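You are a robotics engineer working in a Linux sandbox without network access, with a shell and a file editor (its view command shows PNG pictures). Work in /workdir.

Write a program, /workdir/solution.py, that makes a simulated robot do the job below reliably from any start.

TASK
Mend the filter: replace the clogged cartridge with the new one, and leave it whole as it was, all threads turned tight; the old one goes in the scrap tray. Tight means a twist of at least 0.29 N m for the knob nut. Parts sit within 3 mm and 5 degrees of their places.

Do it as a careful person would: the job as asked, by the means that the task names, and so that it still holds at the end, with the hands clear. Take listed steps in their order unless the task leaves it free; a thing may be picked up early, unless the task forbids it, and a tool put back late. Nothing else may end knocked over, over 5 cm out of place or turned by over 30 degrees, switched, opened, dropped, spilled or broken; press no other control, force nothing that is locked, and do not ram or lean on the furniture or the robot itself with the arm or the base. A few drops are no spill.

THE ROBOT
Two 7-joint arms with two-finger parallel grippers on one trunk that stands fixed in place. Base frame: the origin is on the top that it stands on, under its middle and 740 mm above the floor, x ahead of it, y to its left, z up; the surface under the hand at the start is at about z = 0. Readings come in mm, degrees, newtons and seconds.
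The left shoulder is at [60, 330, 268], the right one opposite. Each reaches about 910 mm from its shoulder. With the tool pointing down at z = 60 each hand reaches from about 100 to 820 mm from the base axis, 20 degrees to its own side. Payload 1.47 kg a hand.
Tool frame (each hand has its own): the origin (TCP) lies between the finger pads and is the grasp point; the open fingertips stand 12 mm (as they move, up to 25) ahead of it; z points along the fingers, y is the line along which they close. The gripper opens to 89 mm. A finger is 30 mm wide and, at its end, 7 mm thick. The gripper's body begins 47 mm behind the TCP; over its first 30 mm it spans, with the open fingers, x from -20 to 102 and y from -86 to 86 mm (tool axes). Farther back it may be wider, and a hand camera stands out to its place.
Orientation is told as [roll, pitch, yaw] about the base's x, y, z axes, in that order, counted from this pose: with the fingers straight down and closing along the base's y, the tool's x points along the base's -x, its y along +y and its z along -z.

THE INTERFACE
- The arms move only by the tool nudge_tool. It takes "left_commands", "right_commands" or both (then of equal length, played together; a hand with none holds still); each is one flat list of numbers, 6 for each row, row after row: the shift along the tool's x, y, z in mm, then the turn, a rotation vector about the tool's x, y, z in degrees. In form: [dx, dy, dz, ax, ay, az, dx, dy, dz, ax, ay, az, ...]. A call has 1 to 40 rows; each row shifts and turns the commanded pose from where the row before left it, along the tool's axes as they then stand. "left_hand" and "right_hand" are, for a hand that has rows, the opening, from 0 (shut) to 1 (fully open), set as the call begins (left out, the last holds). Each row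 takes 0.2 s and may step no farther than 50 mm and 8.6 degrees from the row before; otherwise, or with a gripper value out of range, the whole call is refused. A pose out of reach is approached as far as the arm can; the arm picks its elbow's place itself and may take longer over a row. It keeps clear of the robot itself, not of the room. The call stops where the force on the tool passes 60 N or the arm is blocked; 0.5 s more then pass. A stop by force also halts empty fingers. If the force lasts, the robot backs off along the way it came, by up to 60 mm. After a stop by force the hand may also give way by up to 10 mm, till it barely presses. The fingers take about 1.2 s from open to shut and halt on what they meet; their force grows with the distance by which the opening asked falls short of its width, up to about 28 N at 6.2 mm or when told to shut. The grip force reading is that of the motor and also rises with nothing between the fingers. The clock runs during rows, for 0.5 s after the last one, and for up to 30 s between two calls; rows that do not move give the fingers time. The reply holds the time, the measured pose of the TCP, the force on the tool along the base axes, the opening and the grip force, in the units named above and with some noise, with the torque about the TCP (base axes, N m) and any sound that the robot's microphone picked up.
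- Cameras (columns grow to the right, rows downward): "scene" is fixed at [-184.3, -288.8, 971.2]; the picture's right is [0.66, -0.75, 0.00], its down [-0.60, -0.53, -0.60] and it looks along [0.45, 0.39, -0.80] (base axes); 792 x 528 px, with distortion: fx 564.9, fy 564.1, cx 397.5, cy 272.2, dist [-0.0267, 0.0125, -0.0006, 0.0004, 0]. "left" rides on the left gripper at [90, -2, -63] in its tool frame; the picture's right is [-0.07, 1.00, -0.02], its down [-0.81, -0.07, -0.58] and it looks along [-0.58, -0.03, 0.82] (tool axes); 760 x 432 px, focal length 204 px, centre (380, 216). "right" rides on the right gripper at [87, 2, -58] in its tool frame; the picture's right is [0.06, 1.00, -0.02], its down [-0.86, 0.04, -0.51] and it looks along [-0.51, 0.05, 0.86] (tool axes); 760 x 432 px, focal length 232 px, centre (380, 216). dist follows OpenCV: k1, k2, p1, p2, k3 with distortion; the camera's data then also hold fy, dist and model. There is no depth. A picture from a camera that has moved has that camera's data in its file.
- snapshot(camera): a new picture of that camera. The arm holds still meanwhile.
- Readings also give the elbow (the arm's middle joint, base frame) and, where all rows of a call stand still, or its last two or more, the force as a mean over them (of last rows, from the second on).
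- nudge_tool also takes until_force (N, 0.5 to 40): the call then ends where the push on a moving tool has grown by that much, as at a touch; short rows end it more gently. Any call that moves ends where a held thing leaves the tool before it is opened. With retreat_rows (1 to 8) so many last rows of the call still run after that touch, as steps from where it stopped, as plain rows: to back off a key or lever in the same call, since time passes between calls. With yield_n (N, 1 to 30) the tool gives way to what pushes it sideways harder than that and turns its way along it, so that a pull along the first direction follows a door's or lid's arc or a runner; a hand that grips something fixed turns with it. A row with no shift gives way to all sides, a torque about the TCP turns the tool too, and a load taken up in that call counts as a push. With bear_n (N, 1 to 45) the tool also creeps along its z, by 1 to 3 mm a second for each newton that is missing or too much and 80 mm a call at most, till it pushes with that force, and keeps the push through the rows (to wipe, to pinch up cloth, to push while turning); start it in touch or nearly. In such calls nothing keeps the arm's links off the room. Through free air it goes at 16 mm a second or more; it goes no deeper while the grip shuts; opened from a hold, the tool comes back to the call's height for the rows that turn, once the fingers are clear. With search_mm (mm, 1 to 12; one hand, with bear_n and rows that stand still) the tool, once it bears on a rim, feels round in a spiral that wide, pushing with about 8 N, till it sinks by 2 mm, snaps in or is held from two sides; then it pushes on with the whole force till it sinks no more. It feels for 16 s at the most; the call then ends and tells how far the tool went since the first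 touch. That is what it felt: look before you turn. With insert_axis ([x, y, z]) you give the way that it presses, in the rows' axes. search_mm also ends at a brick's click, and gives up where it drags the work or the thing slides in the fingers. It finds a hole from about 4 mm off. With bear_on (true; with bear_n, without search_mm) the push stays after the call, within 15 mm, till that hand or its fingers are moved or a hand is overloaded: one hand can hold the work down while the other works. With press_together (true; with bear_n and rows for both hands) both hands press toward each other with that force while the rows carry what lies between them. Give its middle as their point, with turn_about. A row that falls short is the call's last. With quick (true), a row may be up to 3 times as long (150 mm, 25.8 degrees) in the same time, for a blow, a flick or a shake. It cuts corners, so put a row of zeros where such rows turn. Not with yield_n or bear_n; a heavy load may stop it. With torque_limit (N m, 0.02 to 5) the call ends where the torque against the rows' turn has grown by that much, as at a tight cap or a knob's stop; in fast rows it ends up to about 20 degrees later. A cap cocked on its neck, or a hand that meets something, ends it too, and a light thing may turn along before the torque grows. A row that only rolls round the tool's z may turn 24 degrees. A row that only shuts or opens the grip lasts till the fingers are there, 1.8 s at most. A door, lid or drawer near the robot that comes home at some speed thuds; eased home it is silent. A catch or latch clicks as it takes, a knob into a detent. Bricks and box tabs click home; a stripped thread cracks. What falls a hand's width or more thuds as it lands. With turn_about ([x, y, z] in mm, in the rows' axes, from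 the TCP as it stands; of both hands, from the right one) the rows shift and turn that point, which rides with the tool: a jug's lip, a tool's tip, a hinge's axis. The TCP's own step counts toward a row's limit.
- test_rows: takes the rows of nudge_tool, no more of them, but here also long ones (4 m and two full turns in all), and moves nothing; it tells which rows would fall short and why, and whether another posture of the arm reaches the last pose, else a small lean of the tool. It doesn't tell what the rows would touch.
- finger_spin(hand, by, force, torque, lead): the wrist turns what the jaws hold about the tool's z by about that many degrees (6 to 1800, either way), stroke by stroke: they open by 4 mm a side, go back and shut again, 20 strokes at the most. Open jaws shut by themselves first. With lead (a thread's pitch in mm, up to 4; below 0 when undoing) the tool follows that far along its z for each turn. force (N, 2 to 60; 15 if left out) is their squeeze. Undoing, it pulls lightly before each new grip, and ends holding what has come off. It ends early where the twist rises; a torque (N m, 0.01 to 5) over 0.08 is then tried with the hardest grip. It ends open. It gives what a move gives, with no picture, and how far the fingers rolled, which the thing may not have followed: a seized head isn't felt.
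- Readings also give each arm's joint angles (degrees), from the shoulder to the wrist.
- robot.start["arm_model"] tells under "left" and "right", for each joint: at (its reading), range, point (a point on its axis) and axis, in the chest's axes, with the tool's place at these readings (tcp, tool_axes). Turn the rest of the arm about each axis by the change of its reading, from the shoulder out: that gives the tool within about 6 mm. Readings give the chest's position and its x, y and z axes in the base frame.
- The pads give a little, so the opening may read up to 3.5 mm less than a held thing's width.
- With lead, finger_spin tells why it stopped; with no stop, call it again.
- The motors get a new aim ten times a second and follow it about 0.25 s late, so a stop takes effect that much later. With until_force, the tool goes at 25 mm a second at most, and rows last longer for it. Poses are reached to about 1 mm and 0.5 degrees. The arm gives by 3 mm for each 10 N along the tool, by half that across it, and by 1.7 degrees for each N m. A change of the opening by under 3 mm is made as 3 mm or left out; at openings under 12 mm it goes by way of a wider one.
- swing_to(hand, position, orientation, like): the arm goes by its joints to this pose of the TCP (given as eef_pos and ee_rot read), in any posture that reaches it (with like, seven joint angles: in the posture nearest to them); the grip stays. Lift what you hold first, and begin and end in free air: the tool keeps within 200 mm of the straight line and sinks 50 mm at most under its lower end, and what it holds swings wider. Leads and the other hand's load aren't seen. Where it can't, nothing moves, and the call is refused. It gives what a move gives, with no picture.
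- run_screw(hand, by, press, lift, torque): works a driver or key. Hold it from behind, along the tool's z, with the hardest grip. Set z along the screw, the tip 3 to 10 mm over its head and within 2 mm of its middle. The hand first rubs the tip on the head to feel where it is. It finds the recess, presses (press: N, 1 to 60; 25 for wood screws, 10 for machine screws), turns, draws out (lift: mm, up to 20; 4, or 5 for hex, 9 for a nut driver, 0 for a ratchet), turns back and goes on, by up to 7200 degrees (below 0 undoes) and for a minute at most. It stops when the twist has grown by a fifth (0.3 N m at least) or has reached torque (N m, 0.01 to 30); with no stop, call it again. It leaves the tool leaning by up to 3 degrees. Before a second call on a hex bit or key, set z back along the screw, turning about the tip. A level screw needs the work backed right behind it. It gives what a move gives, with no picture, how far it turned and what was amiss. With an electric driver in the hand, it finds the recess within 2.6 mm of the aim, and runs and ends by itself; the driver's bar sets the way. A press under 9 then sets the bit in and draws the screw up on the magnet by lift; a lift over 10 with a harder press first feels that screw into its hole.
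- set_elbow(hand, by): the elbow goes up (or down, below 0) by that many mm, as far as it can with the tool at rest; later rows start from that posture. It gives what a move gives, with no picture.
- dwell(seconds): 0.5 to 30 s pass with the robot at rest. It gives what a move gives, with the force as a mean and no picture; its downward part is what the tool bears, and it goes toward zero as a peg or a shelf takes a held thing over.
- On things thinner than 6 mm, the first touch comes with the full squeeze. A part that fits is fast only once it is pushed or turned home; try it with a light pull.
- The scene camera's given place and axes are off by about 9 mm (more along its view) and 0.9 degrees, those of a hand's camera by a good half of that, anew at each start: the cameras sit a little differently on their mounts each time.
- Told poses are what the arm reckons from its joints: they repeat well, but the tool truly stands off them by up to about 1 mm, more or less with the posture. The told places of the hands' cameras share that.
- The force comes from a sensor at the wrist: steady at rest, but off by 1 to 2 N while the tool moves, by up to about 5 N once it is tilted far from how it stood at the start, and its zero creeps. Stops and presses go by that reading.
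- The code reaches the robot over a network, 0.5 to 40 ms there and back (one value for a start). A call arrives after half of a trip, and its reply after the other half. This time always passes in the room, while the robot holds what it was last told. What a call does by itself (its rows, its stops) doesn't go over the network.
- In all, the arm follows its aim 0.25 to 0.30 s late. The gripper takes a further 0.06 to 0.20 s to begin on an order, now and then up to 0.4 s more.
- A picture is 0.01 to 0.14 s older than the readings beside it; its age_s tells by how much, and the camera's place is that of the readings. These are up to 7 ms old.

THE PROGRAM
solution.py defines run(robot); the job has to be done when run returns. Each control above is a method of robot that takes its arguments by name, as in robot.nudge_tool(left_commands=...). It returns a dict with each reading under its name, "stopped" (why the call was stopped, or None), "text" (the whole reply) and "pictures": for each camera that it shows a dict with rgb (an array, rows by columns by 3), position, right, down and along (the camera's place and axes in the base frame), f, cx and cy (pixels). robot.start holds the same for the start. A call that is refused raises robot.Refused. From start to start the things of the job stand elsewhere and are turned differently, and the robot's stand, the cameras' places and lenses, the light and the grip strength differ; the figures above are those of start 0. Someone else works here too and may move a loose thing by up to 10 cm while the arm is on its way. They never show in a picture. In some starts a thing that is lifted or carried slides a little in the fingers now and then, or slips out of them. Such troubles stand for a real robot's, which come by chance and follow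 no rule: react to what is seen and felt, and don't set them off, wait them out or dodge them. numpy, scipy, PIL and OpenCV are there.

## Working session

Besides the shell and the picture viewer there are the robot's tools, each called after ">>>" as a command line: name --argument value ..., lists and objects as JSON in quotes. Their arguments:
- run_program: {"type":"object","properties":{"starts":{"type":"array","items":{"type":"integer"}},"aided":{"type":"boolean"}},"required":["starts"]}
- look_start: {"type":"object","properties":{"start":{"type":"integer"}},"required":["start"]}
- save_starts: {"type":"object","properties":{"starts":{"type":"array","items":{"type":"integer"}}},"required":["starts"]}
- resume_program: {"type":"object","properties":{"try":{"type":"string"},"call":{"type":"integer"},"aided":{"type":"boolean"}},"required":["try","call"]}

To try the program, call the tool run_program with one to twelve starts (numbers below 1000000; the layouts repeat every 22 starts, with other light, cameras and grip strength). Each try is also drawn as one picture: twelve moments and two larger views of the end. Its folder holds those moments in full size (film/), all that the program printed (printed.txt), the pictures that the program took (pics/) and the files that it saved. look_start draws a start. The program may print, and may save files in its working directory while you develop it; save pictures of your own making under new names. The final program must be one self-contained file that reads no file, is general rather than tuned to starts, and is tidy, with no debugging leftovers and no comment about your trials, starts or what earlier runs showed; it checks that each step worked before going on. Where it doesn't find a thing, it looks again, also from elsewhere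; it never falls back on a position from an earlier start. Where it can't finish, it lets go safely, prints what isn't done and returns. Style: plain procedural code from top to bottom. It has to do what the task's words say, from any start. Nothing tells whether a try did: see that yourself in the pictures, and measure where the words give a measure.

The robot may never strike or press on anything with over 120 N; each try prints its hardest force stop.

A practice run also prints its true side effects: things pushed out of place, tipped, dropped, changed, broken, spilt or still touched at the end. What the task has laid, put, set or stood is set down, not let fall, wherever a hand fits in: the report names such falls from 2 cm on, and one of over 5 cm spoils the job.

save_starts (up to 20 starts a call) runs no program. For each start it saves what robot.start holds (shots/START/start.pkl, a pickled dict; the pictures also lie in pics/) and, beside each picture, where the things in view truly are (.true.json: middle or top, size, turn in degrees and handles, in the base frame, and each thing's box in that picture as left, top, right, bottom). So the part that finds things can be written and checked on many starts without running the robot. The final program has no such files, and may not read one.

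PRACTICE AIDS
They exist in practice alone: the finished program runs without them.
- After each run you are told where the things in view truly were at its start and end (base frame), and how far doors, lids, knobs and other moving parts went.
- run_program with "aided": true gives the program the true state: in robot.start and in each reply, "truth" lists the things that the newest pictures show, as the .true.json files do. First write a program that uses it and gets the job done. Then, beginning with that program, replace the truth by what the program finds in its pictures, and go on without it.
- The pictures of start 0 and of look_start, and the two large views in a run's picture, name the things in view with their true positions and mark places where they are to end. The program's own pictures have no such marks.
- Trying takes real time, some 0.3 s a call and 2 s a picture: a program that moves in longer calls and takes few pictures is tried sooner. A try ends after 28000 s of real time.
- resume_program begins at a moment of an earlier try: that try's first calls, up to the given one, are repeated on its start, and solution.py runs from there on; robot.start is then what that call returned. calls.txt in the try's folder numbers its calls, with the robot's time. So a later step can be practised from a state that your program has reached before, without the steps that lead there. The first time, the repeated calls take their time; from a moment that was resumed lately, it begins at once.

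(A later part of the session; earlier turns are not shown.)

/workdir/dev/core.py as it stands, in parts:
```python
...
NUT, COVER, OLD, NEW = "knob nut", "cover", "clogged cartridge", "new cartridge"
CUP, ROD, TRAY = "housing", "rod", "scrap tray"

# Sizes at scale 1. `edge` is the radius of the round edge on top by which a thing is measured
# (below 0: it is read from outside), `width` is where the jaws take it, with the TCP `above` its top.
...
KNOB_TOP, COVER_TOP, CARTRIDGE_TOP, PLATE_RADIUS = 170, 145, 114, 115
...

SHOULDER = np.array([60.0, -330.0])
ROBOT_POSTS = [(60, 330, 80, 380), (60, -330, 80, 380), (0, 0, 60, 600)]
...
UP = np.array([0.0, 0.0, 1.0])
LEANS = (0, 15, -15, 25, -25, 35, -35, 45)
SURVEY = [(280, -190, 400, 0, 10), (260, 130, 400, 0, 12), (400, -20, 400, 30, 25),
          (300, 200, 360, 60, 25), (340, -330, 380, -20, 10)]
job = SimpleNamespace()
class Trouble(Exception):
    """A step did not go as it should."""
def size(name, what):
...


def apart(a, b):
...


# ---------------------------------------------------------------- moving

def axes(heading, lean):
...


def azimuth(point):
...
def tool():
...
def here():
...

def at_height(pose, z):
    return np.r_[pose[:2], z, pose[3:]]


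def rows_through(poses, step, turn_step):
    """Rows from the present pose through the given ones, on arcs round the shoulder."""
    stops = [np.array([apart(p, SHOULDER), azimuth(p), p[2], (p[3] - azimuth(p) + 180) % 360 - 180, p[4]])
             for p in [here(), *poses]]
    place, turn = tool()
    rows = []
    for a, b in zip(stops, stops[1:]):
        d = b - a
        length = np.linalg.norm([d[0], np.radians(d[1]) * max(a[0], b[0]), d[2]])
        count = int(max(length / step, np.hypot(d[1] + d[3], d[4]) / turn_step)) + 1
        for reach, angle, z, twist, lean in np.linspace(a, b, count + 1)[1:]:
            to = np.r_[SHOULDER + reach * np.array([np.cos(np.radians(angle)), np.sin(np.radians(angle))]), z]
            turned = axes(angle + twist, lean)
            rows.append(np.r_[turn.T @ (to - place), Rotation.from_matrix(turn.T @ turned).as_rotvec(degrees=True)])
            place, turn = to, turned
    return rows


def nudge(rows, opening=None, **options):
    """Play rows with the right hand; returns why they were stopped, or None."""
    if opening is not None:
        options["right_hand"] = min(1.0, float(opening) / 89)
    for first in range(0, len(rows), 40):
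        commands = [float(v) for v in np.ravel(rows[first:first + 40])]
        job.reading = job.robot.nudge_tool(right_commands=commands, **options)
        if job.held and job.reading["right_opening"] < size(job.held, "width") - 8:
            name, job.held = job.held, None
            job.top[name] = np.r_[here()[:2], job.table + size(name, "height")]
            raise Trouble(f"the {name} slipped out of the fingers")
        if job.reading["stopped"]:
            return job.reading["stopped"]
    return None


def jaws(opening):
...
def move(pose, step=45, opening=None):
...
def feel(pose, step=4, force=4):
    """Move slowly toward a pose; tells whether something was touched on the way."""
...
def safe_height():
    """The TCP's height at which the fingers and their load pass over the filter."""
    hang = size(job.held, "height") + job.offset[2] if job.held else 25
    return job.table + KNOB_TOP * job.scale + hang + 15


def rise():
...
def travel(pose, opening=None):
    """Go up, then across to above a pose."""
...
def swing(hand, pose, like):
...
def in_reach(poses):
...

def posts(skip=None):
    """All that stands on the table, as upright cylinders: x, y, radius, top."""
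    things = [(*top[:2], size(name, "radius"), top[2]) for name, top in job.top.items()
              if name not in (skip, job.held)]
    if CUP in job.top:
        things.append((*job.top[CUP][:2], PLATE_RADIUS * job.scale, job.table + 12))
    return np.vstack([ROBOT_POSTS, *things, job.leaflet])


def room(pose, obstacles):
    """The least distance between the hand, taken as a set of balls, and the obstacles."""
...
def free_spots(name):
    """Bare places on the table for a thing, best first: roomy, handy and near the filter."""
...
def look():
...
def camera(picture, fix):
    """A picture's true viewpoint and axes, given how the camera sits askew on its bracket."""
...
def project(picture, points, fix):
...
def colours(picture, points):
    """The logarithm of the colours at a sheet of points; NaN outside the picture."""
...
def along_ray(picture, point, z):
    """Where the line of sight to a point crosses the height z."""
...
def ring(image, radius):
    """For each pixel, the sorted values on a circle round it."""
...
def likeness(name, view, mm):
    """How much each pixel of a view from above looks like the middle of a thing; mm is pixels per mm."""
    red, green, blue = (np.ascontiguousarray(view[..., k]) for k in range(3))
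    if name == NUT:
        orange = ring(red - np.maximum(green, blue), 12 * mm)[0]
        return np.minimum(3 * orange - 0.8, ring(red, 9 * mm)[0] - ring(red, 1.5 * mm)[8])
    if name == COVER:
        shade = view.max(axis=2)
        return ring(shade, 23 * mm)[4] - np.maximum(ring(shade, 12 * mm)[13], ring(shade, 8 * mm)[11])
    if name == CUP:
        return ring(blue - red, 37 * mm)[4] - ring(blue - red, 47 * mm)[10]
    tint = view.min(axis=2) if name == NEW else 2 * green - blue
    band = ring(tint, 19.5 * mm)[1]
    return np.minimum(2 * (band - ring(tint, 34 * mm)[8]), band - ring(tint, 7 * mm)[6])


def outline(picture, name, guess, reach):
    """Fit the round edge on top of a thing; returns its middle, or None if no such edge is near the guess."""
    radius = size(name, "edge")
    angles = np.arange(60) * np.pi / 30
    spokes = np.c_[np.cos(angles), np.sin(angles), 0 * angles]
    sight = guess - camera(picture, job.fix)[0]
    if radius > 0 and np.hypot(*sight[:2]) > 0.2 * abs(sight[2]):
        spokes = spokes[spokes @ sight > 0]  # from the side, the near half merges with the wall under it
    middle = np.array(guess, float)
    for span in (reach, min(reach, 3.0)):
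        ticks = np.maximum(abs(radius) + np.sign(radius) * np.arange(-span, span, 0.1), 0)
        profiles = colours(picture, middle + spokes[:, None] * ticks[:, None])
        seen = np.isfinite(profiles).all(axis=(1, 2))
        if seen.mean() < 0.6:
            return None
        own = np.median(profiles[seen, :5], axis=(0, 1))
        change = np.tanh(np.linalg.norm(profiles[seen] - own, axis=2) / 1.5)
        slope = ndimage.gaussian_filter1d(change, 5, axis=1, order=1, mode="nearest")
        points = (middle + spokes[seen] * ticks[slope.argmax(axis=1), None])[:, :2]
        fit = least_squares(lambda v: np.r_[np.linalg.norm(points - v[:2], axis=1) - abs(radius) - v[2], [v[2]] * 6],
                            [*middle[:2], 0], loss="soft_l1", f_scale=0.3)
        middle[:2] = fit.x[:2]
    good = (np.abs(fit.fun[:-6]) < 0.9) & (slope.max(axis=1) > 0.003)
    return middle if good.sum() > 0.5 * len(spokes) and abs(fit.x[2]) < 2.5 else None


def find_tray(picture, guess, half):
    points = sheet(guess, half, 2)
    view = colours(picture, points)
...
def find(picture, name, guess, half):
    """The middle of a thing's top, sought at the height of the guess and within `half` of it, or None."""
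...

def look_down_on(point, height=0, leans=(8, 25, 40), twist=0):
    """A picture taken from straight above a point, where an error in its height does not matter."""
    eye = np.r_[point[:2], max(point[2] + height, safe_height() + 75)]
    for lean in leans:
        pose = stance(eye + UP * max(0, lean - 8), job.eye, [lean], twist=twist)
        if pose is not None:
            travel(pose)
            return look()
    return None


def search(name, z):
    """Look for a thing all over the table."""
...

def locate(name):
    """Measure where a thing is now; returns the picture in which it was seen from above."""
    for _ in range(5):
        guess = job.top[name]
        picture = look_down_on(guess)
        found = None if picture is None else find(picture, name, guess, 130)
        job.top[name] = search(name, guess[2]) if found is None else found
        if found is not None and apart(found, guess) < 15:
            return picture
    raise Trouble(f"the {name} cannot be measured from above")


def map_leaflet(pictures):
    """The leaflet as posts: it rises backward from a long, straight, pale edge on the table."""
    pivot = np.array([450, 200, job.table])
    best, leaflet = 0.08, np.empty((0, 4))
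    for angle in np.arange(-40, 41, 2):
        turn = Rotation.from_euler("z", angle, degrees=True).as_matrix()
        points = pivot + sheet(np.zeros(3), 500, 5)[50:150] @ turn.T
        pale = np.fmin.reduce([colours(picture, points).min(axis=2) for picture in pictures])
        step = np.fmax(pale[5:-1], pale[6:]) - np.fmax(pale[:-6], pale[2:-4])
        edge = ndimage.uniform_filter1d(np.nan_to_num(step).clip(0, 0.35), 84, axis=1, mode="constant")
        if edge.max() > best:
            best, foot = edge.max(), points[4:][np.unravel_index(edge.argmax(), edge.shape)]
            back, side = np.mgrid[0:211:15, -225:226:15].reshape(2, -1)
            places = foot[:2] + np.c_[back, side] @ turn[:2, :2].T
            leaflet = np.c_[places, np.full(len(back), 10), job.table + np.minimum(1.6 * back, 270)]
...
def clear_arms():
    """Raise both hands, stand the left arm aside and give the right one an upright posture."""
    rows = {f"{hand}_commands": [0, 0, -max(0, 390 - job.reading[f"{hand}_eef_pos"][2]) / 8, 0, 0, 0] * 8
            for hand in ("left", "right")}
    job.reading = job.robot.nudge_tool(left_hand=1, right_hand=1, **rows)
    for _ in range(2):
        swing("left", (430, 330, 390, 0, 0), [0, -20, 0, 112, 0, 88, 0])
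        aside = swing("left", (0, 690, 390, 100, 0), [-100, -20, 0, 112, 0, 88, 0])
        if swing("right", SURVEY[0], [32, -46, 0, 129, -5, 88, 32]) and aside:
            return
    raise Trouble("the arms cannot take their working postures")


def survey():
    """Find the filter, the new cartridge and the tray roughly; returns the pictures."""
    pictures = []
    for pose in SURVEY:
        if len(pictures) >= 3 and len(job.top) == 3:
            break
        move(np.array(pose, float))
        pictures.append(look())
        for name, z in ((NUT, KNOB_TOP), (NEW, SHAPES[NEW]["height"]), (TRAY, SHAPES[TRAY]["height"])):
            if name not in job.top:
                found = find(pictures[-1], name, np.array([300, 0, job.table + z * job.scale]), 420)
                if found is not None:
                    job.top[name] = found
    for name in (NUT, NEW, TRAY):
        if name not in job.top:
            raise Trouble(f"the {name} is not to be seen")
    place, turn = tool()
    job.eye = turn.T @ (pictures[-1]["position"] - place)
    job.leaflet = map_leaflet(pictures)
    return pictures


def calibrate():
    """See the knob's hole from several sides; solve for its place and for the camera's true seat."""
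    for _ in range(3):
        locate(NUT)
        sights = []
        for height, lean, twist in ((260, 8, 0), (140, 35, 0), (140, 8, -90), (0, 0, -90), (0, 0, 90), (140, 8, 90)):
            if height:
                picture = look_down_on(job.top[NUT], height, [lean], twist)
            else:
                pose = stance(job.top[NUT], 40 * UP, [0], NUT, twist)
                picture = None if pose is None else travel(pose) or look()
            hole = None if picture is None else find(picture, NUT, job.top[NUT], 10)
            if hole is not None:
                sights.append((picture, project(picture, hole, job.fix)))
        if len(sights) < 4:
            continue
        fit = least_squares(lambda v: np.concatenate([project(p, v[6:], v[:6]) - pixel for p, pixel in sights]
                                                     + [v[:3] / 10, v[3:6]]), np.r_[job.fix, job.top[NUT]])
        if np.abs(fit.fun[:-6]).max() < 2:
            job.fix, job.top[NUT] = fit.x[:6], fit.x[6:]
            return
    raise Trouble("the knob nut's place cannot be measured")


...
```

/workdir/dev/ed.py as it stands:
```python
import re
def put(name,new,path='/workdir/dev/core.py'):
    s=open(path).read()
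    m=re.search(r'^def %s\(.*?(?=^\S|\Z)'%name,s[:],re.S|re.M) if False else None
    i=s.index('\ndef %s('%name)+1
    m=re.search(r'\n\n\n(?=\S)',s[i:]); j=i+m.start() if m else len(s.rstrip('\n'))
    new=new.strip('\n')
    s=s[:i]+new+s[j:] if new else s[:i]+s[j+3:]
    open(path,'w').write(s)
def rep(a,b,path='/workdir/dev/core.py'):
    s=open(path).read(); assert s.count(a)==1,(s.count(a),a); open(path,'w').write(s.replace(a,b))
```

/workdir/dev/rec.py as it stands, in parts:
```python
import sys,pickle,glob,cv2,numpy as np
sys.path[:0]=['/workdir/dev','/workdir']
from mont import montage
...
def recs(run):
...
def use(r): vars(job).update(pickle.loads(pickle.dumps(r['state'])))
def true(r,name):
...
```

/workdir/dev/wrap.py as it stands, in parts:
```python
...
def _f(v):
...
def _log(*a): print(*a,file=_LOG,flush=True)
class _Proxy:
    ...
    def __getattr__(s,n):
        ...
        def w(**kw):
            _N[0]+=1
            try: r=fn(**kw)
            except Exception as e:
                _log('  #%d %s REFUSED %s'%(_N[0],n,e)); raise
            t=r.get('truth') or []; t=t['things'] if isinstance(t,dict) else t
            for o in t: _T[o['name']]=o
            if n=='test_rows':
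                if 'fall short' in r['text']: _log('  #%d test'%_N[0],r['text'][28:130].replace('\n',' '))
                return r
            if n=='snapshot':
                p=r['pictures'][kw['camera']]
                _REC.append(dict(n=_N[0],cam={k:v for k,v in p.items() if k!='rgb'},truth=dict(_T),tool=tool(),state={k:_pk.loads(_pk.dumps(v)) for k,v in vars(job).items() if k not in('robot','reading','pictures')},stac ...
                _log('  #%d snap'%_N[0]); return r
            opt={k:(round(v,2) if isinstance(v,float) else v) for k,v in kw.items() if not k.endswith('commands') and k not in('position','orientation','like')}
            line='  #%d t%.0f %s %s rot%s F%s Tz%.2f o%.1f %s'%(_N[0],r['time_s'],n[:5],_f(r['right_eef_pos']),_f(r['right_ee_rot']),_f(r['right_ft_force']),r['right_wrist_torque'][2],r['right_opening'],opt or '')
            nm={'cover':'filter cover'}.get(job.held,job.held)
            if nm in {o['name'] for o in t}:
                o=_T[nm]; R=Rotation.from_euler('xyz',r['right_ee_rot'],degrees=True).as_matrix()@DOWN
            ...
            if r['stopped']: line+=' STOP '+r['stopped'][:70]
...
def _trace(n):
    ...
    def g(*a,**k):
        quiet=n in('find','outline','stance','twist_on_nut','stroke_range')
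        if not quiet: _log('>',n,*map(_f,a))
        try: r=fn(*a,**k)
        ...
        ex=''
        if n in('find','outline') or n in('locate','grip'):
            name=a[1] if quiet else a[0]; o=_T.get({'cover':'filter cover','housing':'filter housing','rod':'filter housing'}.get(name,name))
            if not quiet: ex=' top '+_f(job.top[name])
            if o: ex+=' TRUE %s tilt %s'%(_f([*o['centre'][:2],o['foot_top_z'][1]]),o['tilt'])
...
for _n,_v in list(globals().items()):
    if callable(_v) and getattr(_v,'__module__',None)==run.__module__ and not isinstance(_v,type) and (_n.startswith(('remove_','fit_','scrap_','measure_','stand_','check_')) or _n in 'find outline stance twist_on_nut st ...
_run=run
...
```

View /workdir/view/a.png

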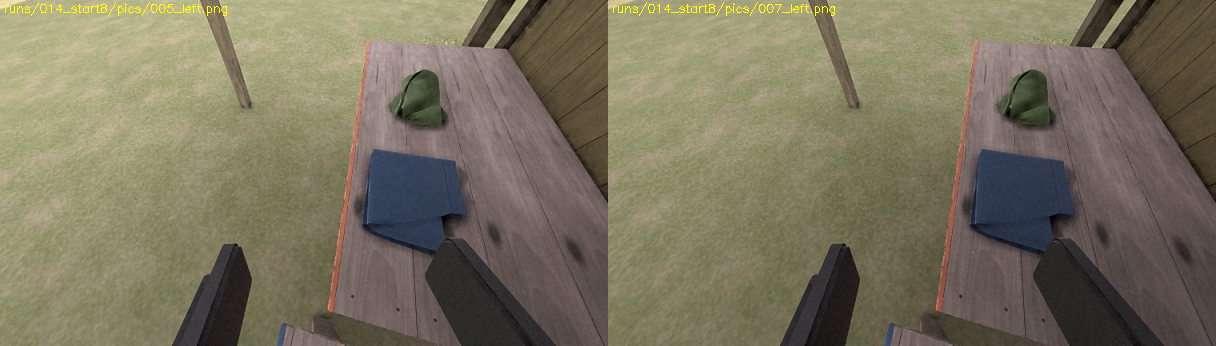

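```bash
cd /workdir && cat > /tmp/e.py <<'EOF'
import sys; sys.path.insert(0,'/workdir/dev')
from ed import *
s=open('/workdir/dev/core.py').read()
i=s.index('# Sizes at scale 1'); j=s.index('SHOULDER = ')
s=s[:i]+'''# Sizes at scale 1. `edge` is the radius of the round edge on top by which a thing is measured (below 0:
# a small one, read from outside); `fitted` is that top's height over the table in the whole filter;
# `width` is where the jaws take a part, with the TCP so far `above` its top.
SHAPES = {
    NUT: dict(height=24, radius=22, edge=-3.8, fitted=169, width=44, above=5),
    COVER: dict(height=69, radius=42, edge=16, fitted=145, width=32, above=9),
    OLD: dict(height=88, radius=27, edge=27, fitted=114, width=54, above=5),
    NEW: dict(height=88, radius=27, edge=27, fitted=114, width=54, above=5),
    CUP: dict(radius=42, edge=38, fitted=76),
    ROD: dict(radius=4, edge=-4, fitted=160),
    TRAY: dict(height=35, radius=105),
}
PLATE_RADIUS, TRAY_FLOOR, FINGERTIP = 115, 4, 25
PITCH, THREAD_LENGTH = 1.25, 6.5
TIGHT, TIGHT_AIM = 0.29, 0.42

'''+s[j:]
i=s.index('def calibrate():')
s=s[:i]+'''def solve_sights(sights, touched):
    """The camera's true seat and the knob's place that fit the sights best; tells whether they do fit."""
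    def errors(v):
        misses = [project(picture, v[6:], v[:6]) - pixel for picture, pixel in sights]
        return np.concatenate([*misses, v[:3] / 10, v[3:6], [0 if touched is None else 2 * (v[8] - touched)]])

    fit = least_squares(errors, np.r_[job.fix, job.top[NUT]])
    if len(sights) < 4 or np.abs(fit.fun[:-7]).max() > 2.5:
        return False
    job.fix, job.top[NUT] = fit.x[:6], fit.x[6:]
    stack_under_nut()
    return True


def calibrate():
    """See the knob's hole from several sides and touch its top, to learn its place and the camera's seat."""
    locate(NUT)
    sights = []
    for height, twist in ((260, 0), (120, 90), (None, 90), (120, -90), (None, -90)):
        if height:
            picture = look_down_on(job.top[NUT], height, twist)
        else:
            travel(stance(job.top[NUT], 45 * UP, [0], NUT, twist))
            picture = look()
        hole = find(picture, NUT, job.top[NUT], 10)
        if hole is not None:
            sights.append((picture, project(picture, hole, job.fix)))
    if not solve_sights(sights, None):
        raise Trouble("the sights of the knob nut do not agree")
    pose = np.r_[job.top[NUT] + FINGERTIP * UP, here()[3], 0]
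    move(at_height(pose, pose[2] + 20))
    jaws(18)
    touched = here()[2] - FINGERTIP if feel(at_height(pose, pose[2] - 18), step=2, force=3) else None
    move(at_height(pose, pose[2] + 20))
    jaws(89)
    if touched is None or not solve_sights(sights, touched):
        raise Trouble("the knob nut is not felt where it was seen")


# ---------------------------------------------------------------- handling parts

def close_in(name, pose, above):
    """Bring the open fingers round a part, looking twice on the way that it stays where it was seen."""
    move(at_height(pose, job.top[name][2] + above + 35), step=30)
    z = height_of(name, job.top[name], 10)
    if z is None or feel(at_height(pose, z + above)):
        return False
    z = height_of(name, at_height(job.top[name], z), 3)
    if z is not None:
        job.top[name][2] = z
    return z is not None


def grip(name, leans=LEANS, twist=0):
    """Take a standing part by its top."""
    for _ in range(3):
        locate(name)
        above = SHAPES[name]["above"]
        pose = stance(job.top[name] + above * UP, np.zeros(3), leans, name, twist, size(name, "height") - 15)
        travel(pose, size(name, "width") + 22)
        if close_in(name, pose, above + (min(4, abs(pose[4]) / 4) if name in (NUT, COVER) else 0)):
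            jaws(0)
            if abs(job.reading["right_opening"] - size(name, "width")) < 5:
                place, turn = tool()
                job.held, job.lean, job.offset = name, pose[4], turn.T @ (job.top[name] - place) * [1, 0, 1]
                return
            jaws(size(name, "width") + 22)
    raise Trouble(f"the {name} cannot be gripped")


def release():
    """Let go of the part, draw back and see that it stands where it was left."""
    name, job.held = job.held, None
    place, turn = tool()
    job.top[name] = place + turn @ job.offset
    jaws(size(name, "width") + 20)
    rise()
    seen = find(look(), name, job.top[name], 0)
    if seen is None or apart(seen, job.top[name]) > 12:
        job.lost = name
        raise Trouble(f"the {name} does not stand where it was left")


def set_down(spots, floor):
    """Stand the held part on the first of the spots that the hand can get at."""
    name = job.held
    rise()
    for spot in spots:
        try:
            pose = stance(np.r_[spot[:2], floor + size(name, "height")], job.offset, [job.lean])
        except Trouble:
            continue
        travel(pose)
        move(at_height(pose, pose[2] + 22), step=30)
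        if not feel(at_height(pose, pose[2] - 12), step=3):
            raise Trouble(f"nothing bears the {name} where it was to stand")
        job.offset += tool()[1][2] * (pose[2] - here()[2])
        release()
        return
    raise Trouble(f"there is no room to set the {name} down")


def park():
    set_down(free_spots(job.held), job.table)


def take_upright(name):
    """Grip a part with the fingers straight down; one in an awkward place is first brought out of it."""
    grip(name)
    if job.lean:
        park()
        grip(name, [0])


def lower_over_rod(seat):
    """Lower the held part over the rod till its top is seen at the height `seat`."""
    name = job.held
    top = at_height(job.top[ROD], seat)
    pose = stance(top, job.offset, [0], COVER)
    travel(pose)
    feel(at_height(pose, pose[2] - 5))
    for _ in range(3):
        reckoned = here()[2] - job.offset[2]
        seen = height_of(name, at_height(top, reckoned), 14)
        if seen is not None:
            job.offset[2] = here()[2] - seen  # it may have slid in the fingers
        if here()[2] - job.offset[2] < seat + 2.2:
            return
        nudge(np.zeros((3, 6)), bear_n=5, search_mm=5)
        feel(at_height(here(), seat + job.offset[2] - 5))
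    raise Trouble(f"the {name} does not go down onto its seat")


def stroke_range():
    """The twists between which the hand can turn on the knob."""
    pose = here()
    ends = [next((end for end in side * np.array([120, 90, 60, 30])
                  if in_reach([np.r_[pose[:3], azimuth(pose) + end + side * 10, 0]])), 0) for side in (-1, 1)]
    if ends[1] - ends[0] < 60:
        raise Trouble("the hand has no room to turn the knob nut")
    return ends


def roll_to(twist, lead=0.0, **options):
    """Turn the hand about the rod, following a thread's lead; returns why it stopped early, or None."""
    by = twist_of(here()) - twist
    count = int(abs(by) / 23.5) + 1
    return nudge([[0, 0, lead * by / count / 360, 0, 0, by / count]] * count, **options)


def regrip_nut(twist):
    job.held = None
    jaws(size(NUT, "width") + 12)
    if roll_to(twist):
        raise Trouble("the hand met something beside the knob nut")
    job.held = NUT
    jaws(0)


def unscrew():
    """Undo the held nut stroke by stroke till a light pull takes it off the rod."""
    low, high = stroke_range()
    for _ in range(3000 // (high - low)):
        if roll_to(high, PITCH * job.scale):
            raise Trouble("the knob nut does not turn")
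        if not nudge([[0, 0, -0.5, 0, 0, 0]] * 8 + [[0, 0, -2, 0, 0, 0]] * 8, until_force=3):
            return
        regrip_nut(low)
    raise Trouble("the knob nut does not come off")


def tighten():
    """Turn the seated nut on in small steps; returns the twist reached, as a mean of the shaky readings."""
    twists = [0] * 3
    while len(twists) < 14 and np.mean(twists[-4:]) < TIGHT_AIM:
        nudge([[0, 0, 0, 0, 0, 1.5]] * 2)
        twists.append(job.reading["right_wrist_torque"][2] - job.torque_zero)
    return np.mean(twists[-4:])


def screw_down():
    """Run the held nut down its thread and tighten it."""
    low, high = stroke_range()
    for _ in range(3000 // (high - low)):
        if roll_to(low, PITCH * job.scale, torque_limit=0.15):
            regrip_nut((low + high) / 2 + 20)
            if tighten() > TIGHT + 0.04:
                return
        regrip_nut(high)
    raise Trouble("the knob nut does not come tight")


# ---------------------------------------------------------------- the steps

def measure_filter():
    """measure the filter"""
    pictures = survey()
    calibrate()
    job.torque_zero = job.reading["right_wrist_torque"][2]
    grip(NUT, [0], twist=-105)
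    job.scale = (job.reading["right_opening"] + 0.4) / SHAPES[NUT]["width"]
    job.table = job.top[NUT][2] - size(NUT, "fitted")
    stack_under_nut()
    for name in (NEW, TRAY):
        job.top[name][2] = job.table + size(name, "height")
    job.leaflet = map_leaflet(pictures)


def remove_nut():
    """take the knob nut off"""
    if on_filter(NUT):
        if not job.held:
            grip(NUT, [0], twist=-105)
        unscrew()
        park()


def remove_cover():
    """take the cover off"""
    if on_filter(COVER):
        grip(COVER, [0])
        job.seat.setdefault(COVER, job.top[COVER][2])
        park()


def scrap_old():
    """put the clogged cartridge in the scrap tray"""
    in_tray = at_height(job.top[TRAY], job.table + size(OLD, "height"))
    grip(OLD, [stance(in_tray, np.zeros(3), LEANS, OLD)[4]])
    job.seat.setdefault(NEW, job.top[OLD][2])
    locate(TRAY)
    set_down([job.top[TRAY]], job.table + TRAY_FLOOR)


def fit_new():
    """fit the new cartridge"""
    take_upright(NEW)
    locate(CUP)
    lower_over_rod(job.seat[NEW])
    release()


def fit_cover():
    """put the cover back"""
    take_upright(COVER)
    locate(CUP)
    lower_over_rod(job.seat[COVER])
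    release()


def fit_nut():
    """screw the knob nut on tight"""
    seat = job.seat[COVER] + size(NUT, "height")
    take_upright(NUT)
    if not on_filter(NUT):
        tip = outline(locate(COVER), ROD, job.top[ROD], 3.5)
        if tip is not None:
            job.top[ROD] = tip
        lower_over_rod(seat + THREAD_LENGTH)
    screw_down()
    seen = height_of(NUT, at_height(job.top[ROD], seat), 8)
    if seen is None or seen > seat + 3:
        raise Trouble("the knob nut does not sit on the cover")
    job.offset[2] = here()[2] - seen
    release()


def recover():
    """Get the hand empty and clear, and find a part that went astray."""
    if job.held == NUT and apart(here(), job.top[ROD]) < 8 and here()[2] - job.offset[2] < job.top[ROD][2] + 19:
        release()
    elif job.held:
        park()
    rise()
    if job.lost:
        find_again(job.lost)
        job.lost = None


def attempt(step):
    """Do a step, recovering and trying again where it goes wrong; tells whether it is done."""
    for tries in range(4):
        try:
            if tries:
                recover()
            step()
            return True
        except Trouble as trouble:
            print(f"Trying to {step.__doc__}: {trouble}.")
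    return False


def withdraw():
    """get the hand clear"""
    job.lost = None
    recover()
    travel(np.array(SURVEY[0], float))


def run(robot):
    vars(job).update(robot=robot, reading=robot.start, fix=np.zeros(6), scale=0.97, table=-3.0, top={}, seat={},
                     leaflet=np.empty((0, 4)), held=None, lost=None)
    steps = [clear_arms, measure_filter, remove_nut, remove_cover, scrap_old, fit_new, fit_cover, fit_nut]
    while steps and attempt(steps[0]):
        steps.pop(0)
    attempt(withdraw)
    print("Not done: " + "; ".join(step.__doc__ for step in steps) if steps else "The filter is mended.")
'''
open('/workdir/dev/core.py','w').write(s)
put('settle','')
rep('''def at_height(pose, z):''','''def twist_of(pose):
    """A pose's heading counted from the arm's own; the last joint takes it up."""
    return (pose[3] - azimuth(pose) + 180) % 360 - 180


def at_height(pose, z):''')
rep('''p[2], (p[3] - azimuth(p) + 180) % 360 - 180, p[4]])
             for p in''','''p[2], twist_of(p), p[4]]) for p in''')
rep('''            name, job.held = job.held, None
            job.top[name] = np.r_[here()[:2], job.table + size(name, "height")]
            raise Trouble(f"the {name} slipped out of the fingers")''','''            job.lost, job.held = job.held, None
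            job.top[job.lost] = np.r_[here()[:2], job.table + size(job.lost, "height")]
            raise Trouble(f"the {job.lost} slipped out of the fingers")''')
rep('job.table + KNOB_TOP * job.scale + hang + 15','job.table + size(NUT, "fitted") + hang + 15')
rep('''# ---------------------------------------------------------------- moving
''','''def on_filter(name):
    return apart(job.top[name], job.top[CUP]) < 10


def stack_under_nut():
    """Note the places of the whole filter's parts from that of its knob."""
    for name in (COVER, OLD, CUP, ROD):
        job.top[name] = job.top[NUT] - (size(NUT, "fitted") - size(name, "fitted")) * UP


# ---------------------------------------------------------------- moving
''')
put('posts','''
def posts(skip=None):
    """All that stands on the table, as upright cylinders: x, y, radius, top."""
    things = [(*top[:2], size(name, "radius"), top[2]) for name, top in job.top.items()
              if name not in (skip, job.held)]
    plate = (*job.top[CUP][:2], PLATE_RADIUS * job.scale, job.table)
    return np.vstack([ROBOT_POSTS, *things, job.leaflet, plate])
''')
put('stance','''
def stance(point, anchor, leans, skip=None, twist=0, lift=0):
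    """A pose in reach and with room round the hand that brings `anchor` (tool axes) to a point.

    The first lean that works is taken, with a twist near the given one; the thing `skip` is no obstacle,
    and the hand must be able to go up from there to `lift` over its safe height.
    """
    obstacles = posts(skip)[:-1]
    start = at_height(here(), max(here()[2], safe_height()))
    for least in (5, -10, -40):
        for lean in leans:
            choices = []
            for turn in range(-135, 136, 15):
                heading = azimuth(point) + turn
                pose = np.r_[point - axes(heading, lean) @ anchor, heading, lean]
                gap = room(pose, obstacles)
                if gap > least:
                    choices.append((abs(turn - twist) / 20 - min(gap, 20), pose))
            for _, pose in sorted(choices, key=lambda choice: choice[0]):
                if in_reach([start, at_height(pose, max(pose[2], safe_height() + lift)), pose]):
                    return pose
    raise Trouble(f"the hand cannot get at {np.round(point).tolist()}")
''')
rep('''        orange = ring(red - np.maximum(green, blue), 12 * mm)[0]
        return np.minimum(3 * orange - 0.8,''','''        orange = ring(red - (green + blue) / 2, 12 * mm)[0]
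        return np.minimum(3 * orange - 0.9,''')
rep('ring(blue - red, 37 * mm)[4] - ring(blue - red, 47 * mm)[10]','ring(blue - red, 35 * mm)[3] - ring(blue - red, 42 * mm)[11]')
rep('''        own = np.median(profiles[seen, :5], axis=(0, 1))''','''        own = np.median(profiles[seen, len(ticks) // 2 - 25], axis=0)''')
put('look_down_on','''
def height_of(name, guess, slack):
    """The height of a part's top, from a slanted look; None if it is not within `slack` over or under the guess."""
    picture = look()
    for rough in sorted(np.arange(-(slack // 2), slack // 2 + 1) * 2, key=abs):
        seen = outline(picture, name, guess + rough * UP, 3.5)
        if seen is not None:
            shifts = rough + np.arange(-3, 3, 0.1)
            misses = [apart(guess, along_ray(picture, seen, guess[2] + shift)) for shift in shifts]
            best = np.argmin(np.hypot(misses, 0.15 * shifts))
            if misses[best] < 2.5:
                return guess[2] + shifts[best]
    return None


def look_down_on(point, height=0, twist=0):
    """A picture from straight above a point, where an error in its height does not matter, or from near there."""
    for back in (0, 80, 160):
        eye = np.r_[point[:2] + (SHOULDER - point[:2]) * back / 700, max(point[2] + height, safe_height() + 75)]
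        for lean in (8, 25, 40):
            try:
                pose = stance(eye + (lean - 8) * UP, job.eye, [lean], twist=twist)
            except Trouble:
                continue
            travel(pose)
            return look()
    raise Trouble(f"the hand cannot look down on {np.round(point).tolist()}")
''')
put('locate','''
def locate(name):
    """Measure where a thing is now, with all that it is stacked with; returns the picture that shows it."""
    together = [other for other in job.top if other != job.held and on_filter(other)] if on_filter(name) else [name]
    for _ in range(4):
        guess = job.top[name]
        picture = look_down_on(guess)
        found = find(picture, name, guess, 130)
        place = search(name, guess[2]) if found is None else found
        for other in together:
            job.top[other] = at_height(place, job.top[other][2])
        if found is not None and apart(found, guess) < 15:
            return picture
    raise Trouble(f"the {name} cannot be measured from above")


def find_again(name):
    """Find a part that fell: back over the rod, or somewhere on the table."""
    fell_at = at_height(job.top[name], job.table + size(name, "height"))
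    jaws(89)
    seat = at_height(job.top[ROD], job.table + size(name, "fitted"))
    found = find(look_down_on(seat), name, seat, 0)
    if found is None or apart(found, seat) > 8:
        found = find(look_down_on(fell_at), name, fell_at, 180)
    job.top[name] = search(name, fell_at[2]) if found is None else found
''')
rep('''    """Raise both hands, stand the left arm aside and give the right one an upright posture."""''','''    """stand the left arm aside and ready the right one"""''')
rep('''        aside = swing("left", (0, 690, 390, 100, 0), [-100, -20, 0, 112, 0, 88, 0])''','''        swing("left", (0, 690, 390, 100, 0), [-100, -20, 0, 112, 0, 88, 0])
        aside = swing("left", (-250, 830, 310, 122, 0), [-122, 21, 0, 74, 0, 85, 0])''')
put('survey','''
def survey():
    """Find the filter, the new cartridge, the tray and the leaflet roughly; returns the pictures."""
    sought = {NUT: size(NUT, "fitted"), NEW: size(NEW, "height"), TRAY: size(TRAY, "height")}
    job.top, pictures = {}, []
    for pose in SURVEY:
        if sought or len(pictures) < 3:
            travel(np.array(pose, float), 89)
            pictures.append(look())
            for name, height in list(sought.items()):
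                found = find(pictures[-1], name, np.array([300, 0, job.table + height]), 420)
                if found is not None:
                    job.top[name] = found
                    del sought[name]
    if sought:
        raise Trouble(f"the {next(iter(sought))} is not to be seen")
    stack_under_nut()
    place, turn = tool()
    job.eye = turn.T @ (pictures[-1]["position"] - place)
    job.leaflet = map_leaflet(pictures)
    return pictures
''')
w='/workdir/dev/wrap.py'
rep("""            for o in t: _T[o['name']]=o
            if n==""","""            for o in t:
                q=_T.get(o['name'])
                if q and 'centre' in o and o['name']!={'cover':'filter cover'}.get(job.held,job.held) and (np.linalg.norm(np.subtract(o['centre'],q['centre']))>2.5 or abs((o['yaw']-q['yaw']+180)%360-180)>(1.5 if 'housing' in o['name'] else 400)): _log('  MOVED',o['name'],_f(q['centre']),q['yaw'],'->',_f(o['centre']),o['yaw'],'tilt',o['tilt'],'seen at #%d'%_N[0])
                _T[o['name']]=o
            if n==""",w)
rep("quiet=n in('find','outline','stance','twist_on_nut','stroke_range')","quiet=n in('find','height_of','stance','tighten','stroke_range','solve_sights')",w)
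rep("""if n in('find','outline') or n in('locate','grip'):
            name=a[1] if quiet else a[0];""","""if n in('find','height_of','locate','grip','solve_sights','find_again'):
            name=a[1] if n=='find' else NUT if n=='solve_sights' else a[0];""",w)
rep("if not quiet: ex=","if not quiet or n=='solve_sights': ex=",w)
rep("'find outline stance twist_on_nut stroke_range locate grip search calibrate survey set_down release thread_onto_rod let_go tighten unscrew recover'","'find height_of solve_sights find_again stance stroke_range locate grip search calibrate survey set_down release lower_over_rod tighten unscrew screw_down recover'",w)
EOF
python3 /tmp/e.py && cat dev/core.py dev/wrap.py > solution.py && python3 -c "import solution" && cat > /tmp/a.py <<'EOF'
import sys; sys.path.insert(0,'/workdir/dev')
from rec import *
M={'measure_filter':NUT,'remove_cover':COVER,'scrap_old':OLD,'fit_new':NEW,'fit_cover':COVER,'fit_nut':NUT}
for k in range(8):
    out=[]
    for r in recs(f'010_start{k}'):
        st=r['stack']; name=next((M[s] for s in st if s in M),None); use(r)
        if name and st[-2]=='grip':
            core.look=lambda:r['pic']
            v=[height_of(name,job.top[name]+d*UP,14) for d in(0,5,10)]
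            out.append(name[:3]+':'+'/'.join('N' if z is None else '%.1f'%(z-true(r,name)[2]) for z in v))
        elif name and 'locate' in st and 'grip' not in st and 'search' not in st and name in(NEW,COVER):
            f=find(r['pic'],CUP,job.top[CUP],130); out.append('cup:%s'%(None if f is None else (f-true(r,CUP))[:2]))
    print(k,*out)
EOF
python3 /tmp/a.py
```

```text
0 kno:-0.2/1.8/2.8 kno:0.2/0.3/14.9 cov:-1.3/-1.2/1.3 cov:-1.2/-1.1/-1.4 clo:-0.1/-0.5/-0.1 clo:-0.4/-0.6/-0.9 new:-0.2/0.6/-0.4 new:0.1/-0.1/-0.1 cup:[-0.1  0.6] cov:-1.3/-0.8/-1.1 cov:0.0/1.8/3.7 cup:[1.5 0.4] kno:0.1/2.4/3.4 kno:0.5/0.6/1.1
1 kno:-0.8/0.5/-0.5 kno:-1.1/-0.5/11.5 kno:-1.0/-0.8/2.2 kno:-1.0/-0.9/11.1 kno:-1.3/-1.0/-0.0 kno:-1.5/-1.3/10.9 kno:-1.4/-1.2/-0.3 kno:-1.1/-1.0/13.7
2 kno:-0.4/0.2/1.2 kno:-0.4/-0.4/16.1 cov:-2.0/-2.1/-1.7 cov:-1.1/-1.1/-1.2 clo:-1.6/-1.9/-1.1 clo:-0.8/-0.9/-1.0 new:-0.8/-0.9/-0.9 new:-0.5/-0.1/-0.7
3 kno:-0.2/1.2/2.2 kno:-0.6/-0.2/13.5 cov:-2.3/1.3/-1.9 cov:-2.0/-2.1/-2.3 clo:-1.9/-1.9/-1.6 clo:-1.6/-2.2/-2.0
4 kno:-0.7/1.2/0.2 kno:-0.6/-0.6/-0.5 cov:-0.0/-0.0/0.4 cov:-0.6/-0.7/13.2
5 kno:1.8/2.6/3.6 kno:1.4/1.8/1.5 cov:0.1/0.3/0.4 cov:-0.1/1.1/11.8 clo:1.1/1.4/14.5 clo:0.9/0.8/0.5 new:0.5/0.4/0.6 new:1.0/0.5/0.8 cup:[0.1 0.2] cov:-0.5/-0.0/-0.3 cov:0.1/-0.0/-0.0 cup:[-0.2  0.4] cup:[-0.1  0.6]
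6 kno:-3.3/-2.2/-1.2 kno:-3.7/-3.3/8.0 cov:-3.7/-1.8/-1.6 cov:-4.6/-4.5/-4.5 clo:-4.1/-4.6/-4.3 clo:-4.0/-3.9/-3.9 new:-5.1/-5.3/-5.3 new:-3.7/-4.7/-3.6 cup:[-0.2 -0.6] cov:-4.5/-2.6/-3.7 cov:-4.4/-4.3/4.0 cup:[0.4 0.3] kno:-3.7/-1.2/-2.2 kno:-3.6/-3.6/-3.5
7 kno:-3.3/-3.2/-2.5 kno:-3.4/-3.3/9.6 cov:-2.9/-3.1/-2.9 cov:-3.2/-3.0/17.1 clo:-3.2/-3.5/-3.2 clo:-3.3/-3.6/-3.5 new:-2.9/-3.3/-3.4 new:-2.6/-2.7/-3.0 cup:[ 1.  -1.4]
```

```bash
cd /workdir && cat > /tmp/e.py <<'EOF'
import sys; sys.path.insert(0,'/workdir/dev')
from ed import *
put('outline','''
def outline(picture, name, guess, reach):
    """Fit the round edge on top of a thing near a guess; returns its middle and how clearly it shows."""
    radius = size(name, "edge")
    angles = np.arange(60) * np.pi / 30
    spokes = np.c_[np.cos(angles), np.sin(angles), 0 * angles]
    sight = guess - camera(picture, job.fix)[0]
    if radius > 0 and np.hypot(*sight[:2]) > 0.2 * abs(sight[2]):
        spokes = spokes[spokes @ sight > 0]  # from the side, the near half merges with the wall under it
    middle = np.array(guess, float)
    for span in (reach, 3):
        ticks = np.maximum(abs(radius) + np.sign(radius) * np.arange(-span, span, 0.1), 0)
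        profiles = colours(picture, middle + spokes[:, None] * ticks[:, None])
        seen = np.isfinite(profiles).all(axis=(1, 2))
        if seen.mean() < 0.6:
            return middle, 0
        own = np.median(profiles[seen, len(ticks) // 2 - 25], axis=0)
        change = np.tanh(np.linalg.norm(profiles[seen] - own, axis=2) / 1.5)
        slope = ndimage.gaussian_filter1d(change, 5, axis=1, order=1, mode="nearest")
        points = (middle + spokes[seen] * ticks[slope.argmax(axis=1), None])[:, :2]
        fit = least_squares(lambda v: np.r_[np.linalg.norm(points - v[:2], axis=1) - abs(radius) - v[2], [v[2]] * 6],
                            [*middle[:2], 0], loss="soft_l1", f_scale=0.3)
        middle[:2] = fit.x[:2]
    on_edge = np.abs(fit.fun[:-6]) < 0.9
    if on_edge.sum() < len(spokes) / 2 or abs(fit.x[2]) > 1 + abs(radius) / 15:
        return middle, 0
    return middle, 10 * slope.max(axis=1)[on_edge].sum() / len(spokes)
''')
EOF
python3 /tmp/e.py; cat > /tmp/a.py <<'EOF'
import sys; sys.path.insert(0,'/workdir/dev')
from rec import *
M={'measure_filter':NUT,'remove_cover':COVER,'scrap_old':OLD,'fit_new':NEW,'fit_cover':COVER,'fit_nut':NUT}
import time
for k in range(8):
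    out=[]
    for r in recs(f'010_start{k}'):
        st=r['stack']; name=next((M[s] for s in st if s in M),None); use(r)
        if name and st[-2] in('grip','thread_onto_rod'):
            c=job.top[name] if st[-2]=='grip' else r['tool'][0]+r['tool'][1]@job.offset
            g=b=0; t=time.time()
            for d in range(-14,15,2):
                m,q=outline(r['pic'],name,c+d*UP,3.5)
                if apart(along_ray(r['pic'],m,c[2]),c)<2.5: g=max(g,q)
                else: b=max(b,q)
            out.append('%s%s:%.2f/%.2f'%('' if st[-2]=='grip' else 'H',name[:2],g,b))
        elif name and 'locate' in st and 'search' not in st:
            if 'grip' not in st: name={NEW:CUP,COVER:CUP,NUT:ROD,OLD:None}[name]
            if name in job.top:
                m,q=outline(r['pic'],name,job.top[name],3.5); out.append('N%s:%.2f'%(name[:2],q))
    print(k,*out)
EOF
time python3 /tmp/a.py
```

```text
0 Nkn:0.46 kn:0.58/0.03 kn:0.63/0.25 Nco:0.55 co:0.39/0.10 co:0.38/0.11 Ncl:0.43 cl:0.13/0.02 cl:0.13/0.03 Nne:0.00 ne:0.43/0.05 ne:0.48/0.05 Nho:0.22 Hne:0.16/0.08 Nco:0.48 co:0.48/0.11 co:0.25/0.17 Nho:0.15 Hco:0.23/0.08 Nkn:0.49 kn:0.59/0.04 kn:0.63/0.02 Nro:0.53 Hkn:0.60/0.04
1 Nkn:0.26 kn:0.62/0.04 kn:0.66/0.18 Nkn:0.36 kn:0.62/0.02 kn:0.67/0.11 Nkn:0.33 kn:0.61/0.03 kn:0.66/0.14 Nkn:0.35 kn:0.61/0.03 kn:0.65/0.02
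2 Nkn:0.31 kn:0.63/0.08 kn:0.66/0.31 Nco:0.58 co:0.43/0.10 co:0.37/0.11 Ncl:0.48 cl:0.16/0.03 cl:0.18/0.03 Nne:0.45 ne:0.41/0.06 ne:0.36/0.04
3 Nkn:0.37 kn:0.56/0.03 kn:0.64/0.11 Nco:0.60 co:0.45/0.17 co:0.34/0.10 Ncl:0.44 cl:0.09/0.05 cl:0.18/0.06
4 Nkn:0.25 kn:0.57/0.02 kn:0.64/0.06 Nco:0.59 co:0.43/0.03 co:0.45/0.12
5 Nkn:0.32 kn:0.61/0.02 kn:0.67/0.08 Nco:0.56 co:0.45/0.16 co:0.36/0.15 Ncl:0.48 cl:0.11/0.04 cl:0.18/0.10 Nne:0.00 ne:0.38/0.03 ne:0.38/0.03 Nho:0.27 Hne:0.19/0.04 Nco:0.56 co:0.54/0.12 co:0.46/0.04 Nho:0.17 Nho:0.17
6 Nkn:0.27 kn:0.47/0.08 kn:0.55/0.10 Nco:0.52 co:0.37/0.10 co:0.30/0.12 Ncl:0.00 cl:0.13/0.04 cl:0.18/0.09 Nne:0.32 ne:0.27/0.03 ne:0.24/0.10 Nho:0.00 Hne:0.07/0.07 Nco:0.42 co:0.41/0.02 co:0.36/0.11 Nho:0.10 Hco:0.24/0.00 Nkn:0.34 kn:0.51/0.01 kn:0.56/0.07 Nro:0.53 Hkn:0.54/0.07
7 Nkn:0.48 kn:0.63/0.03 kn:0.66/0.07 Nco:0.55 co:0.40/0.11 co:0.35/0.13 Ncl:0.49 cl:0.12/0.05 cl:0.12/0.06 Nne:0.00 Nne:0.48 ne:0.54/0.00 ne:0.59/0.13 Nho:0.27 Hne:0.18/0.10
real	0m5.933s
user	0m6.069s
sys	0m0.056s
```

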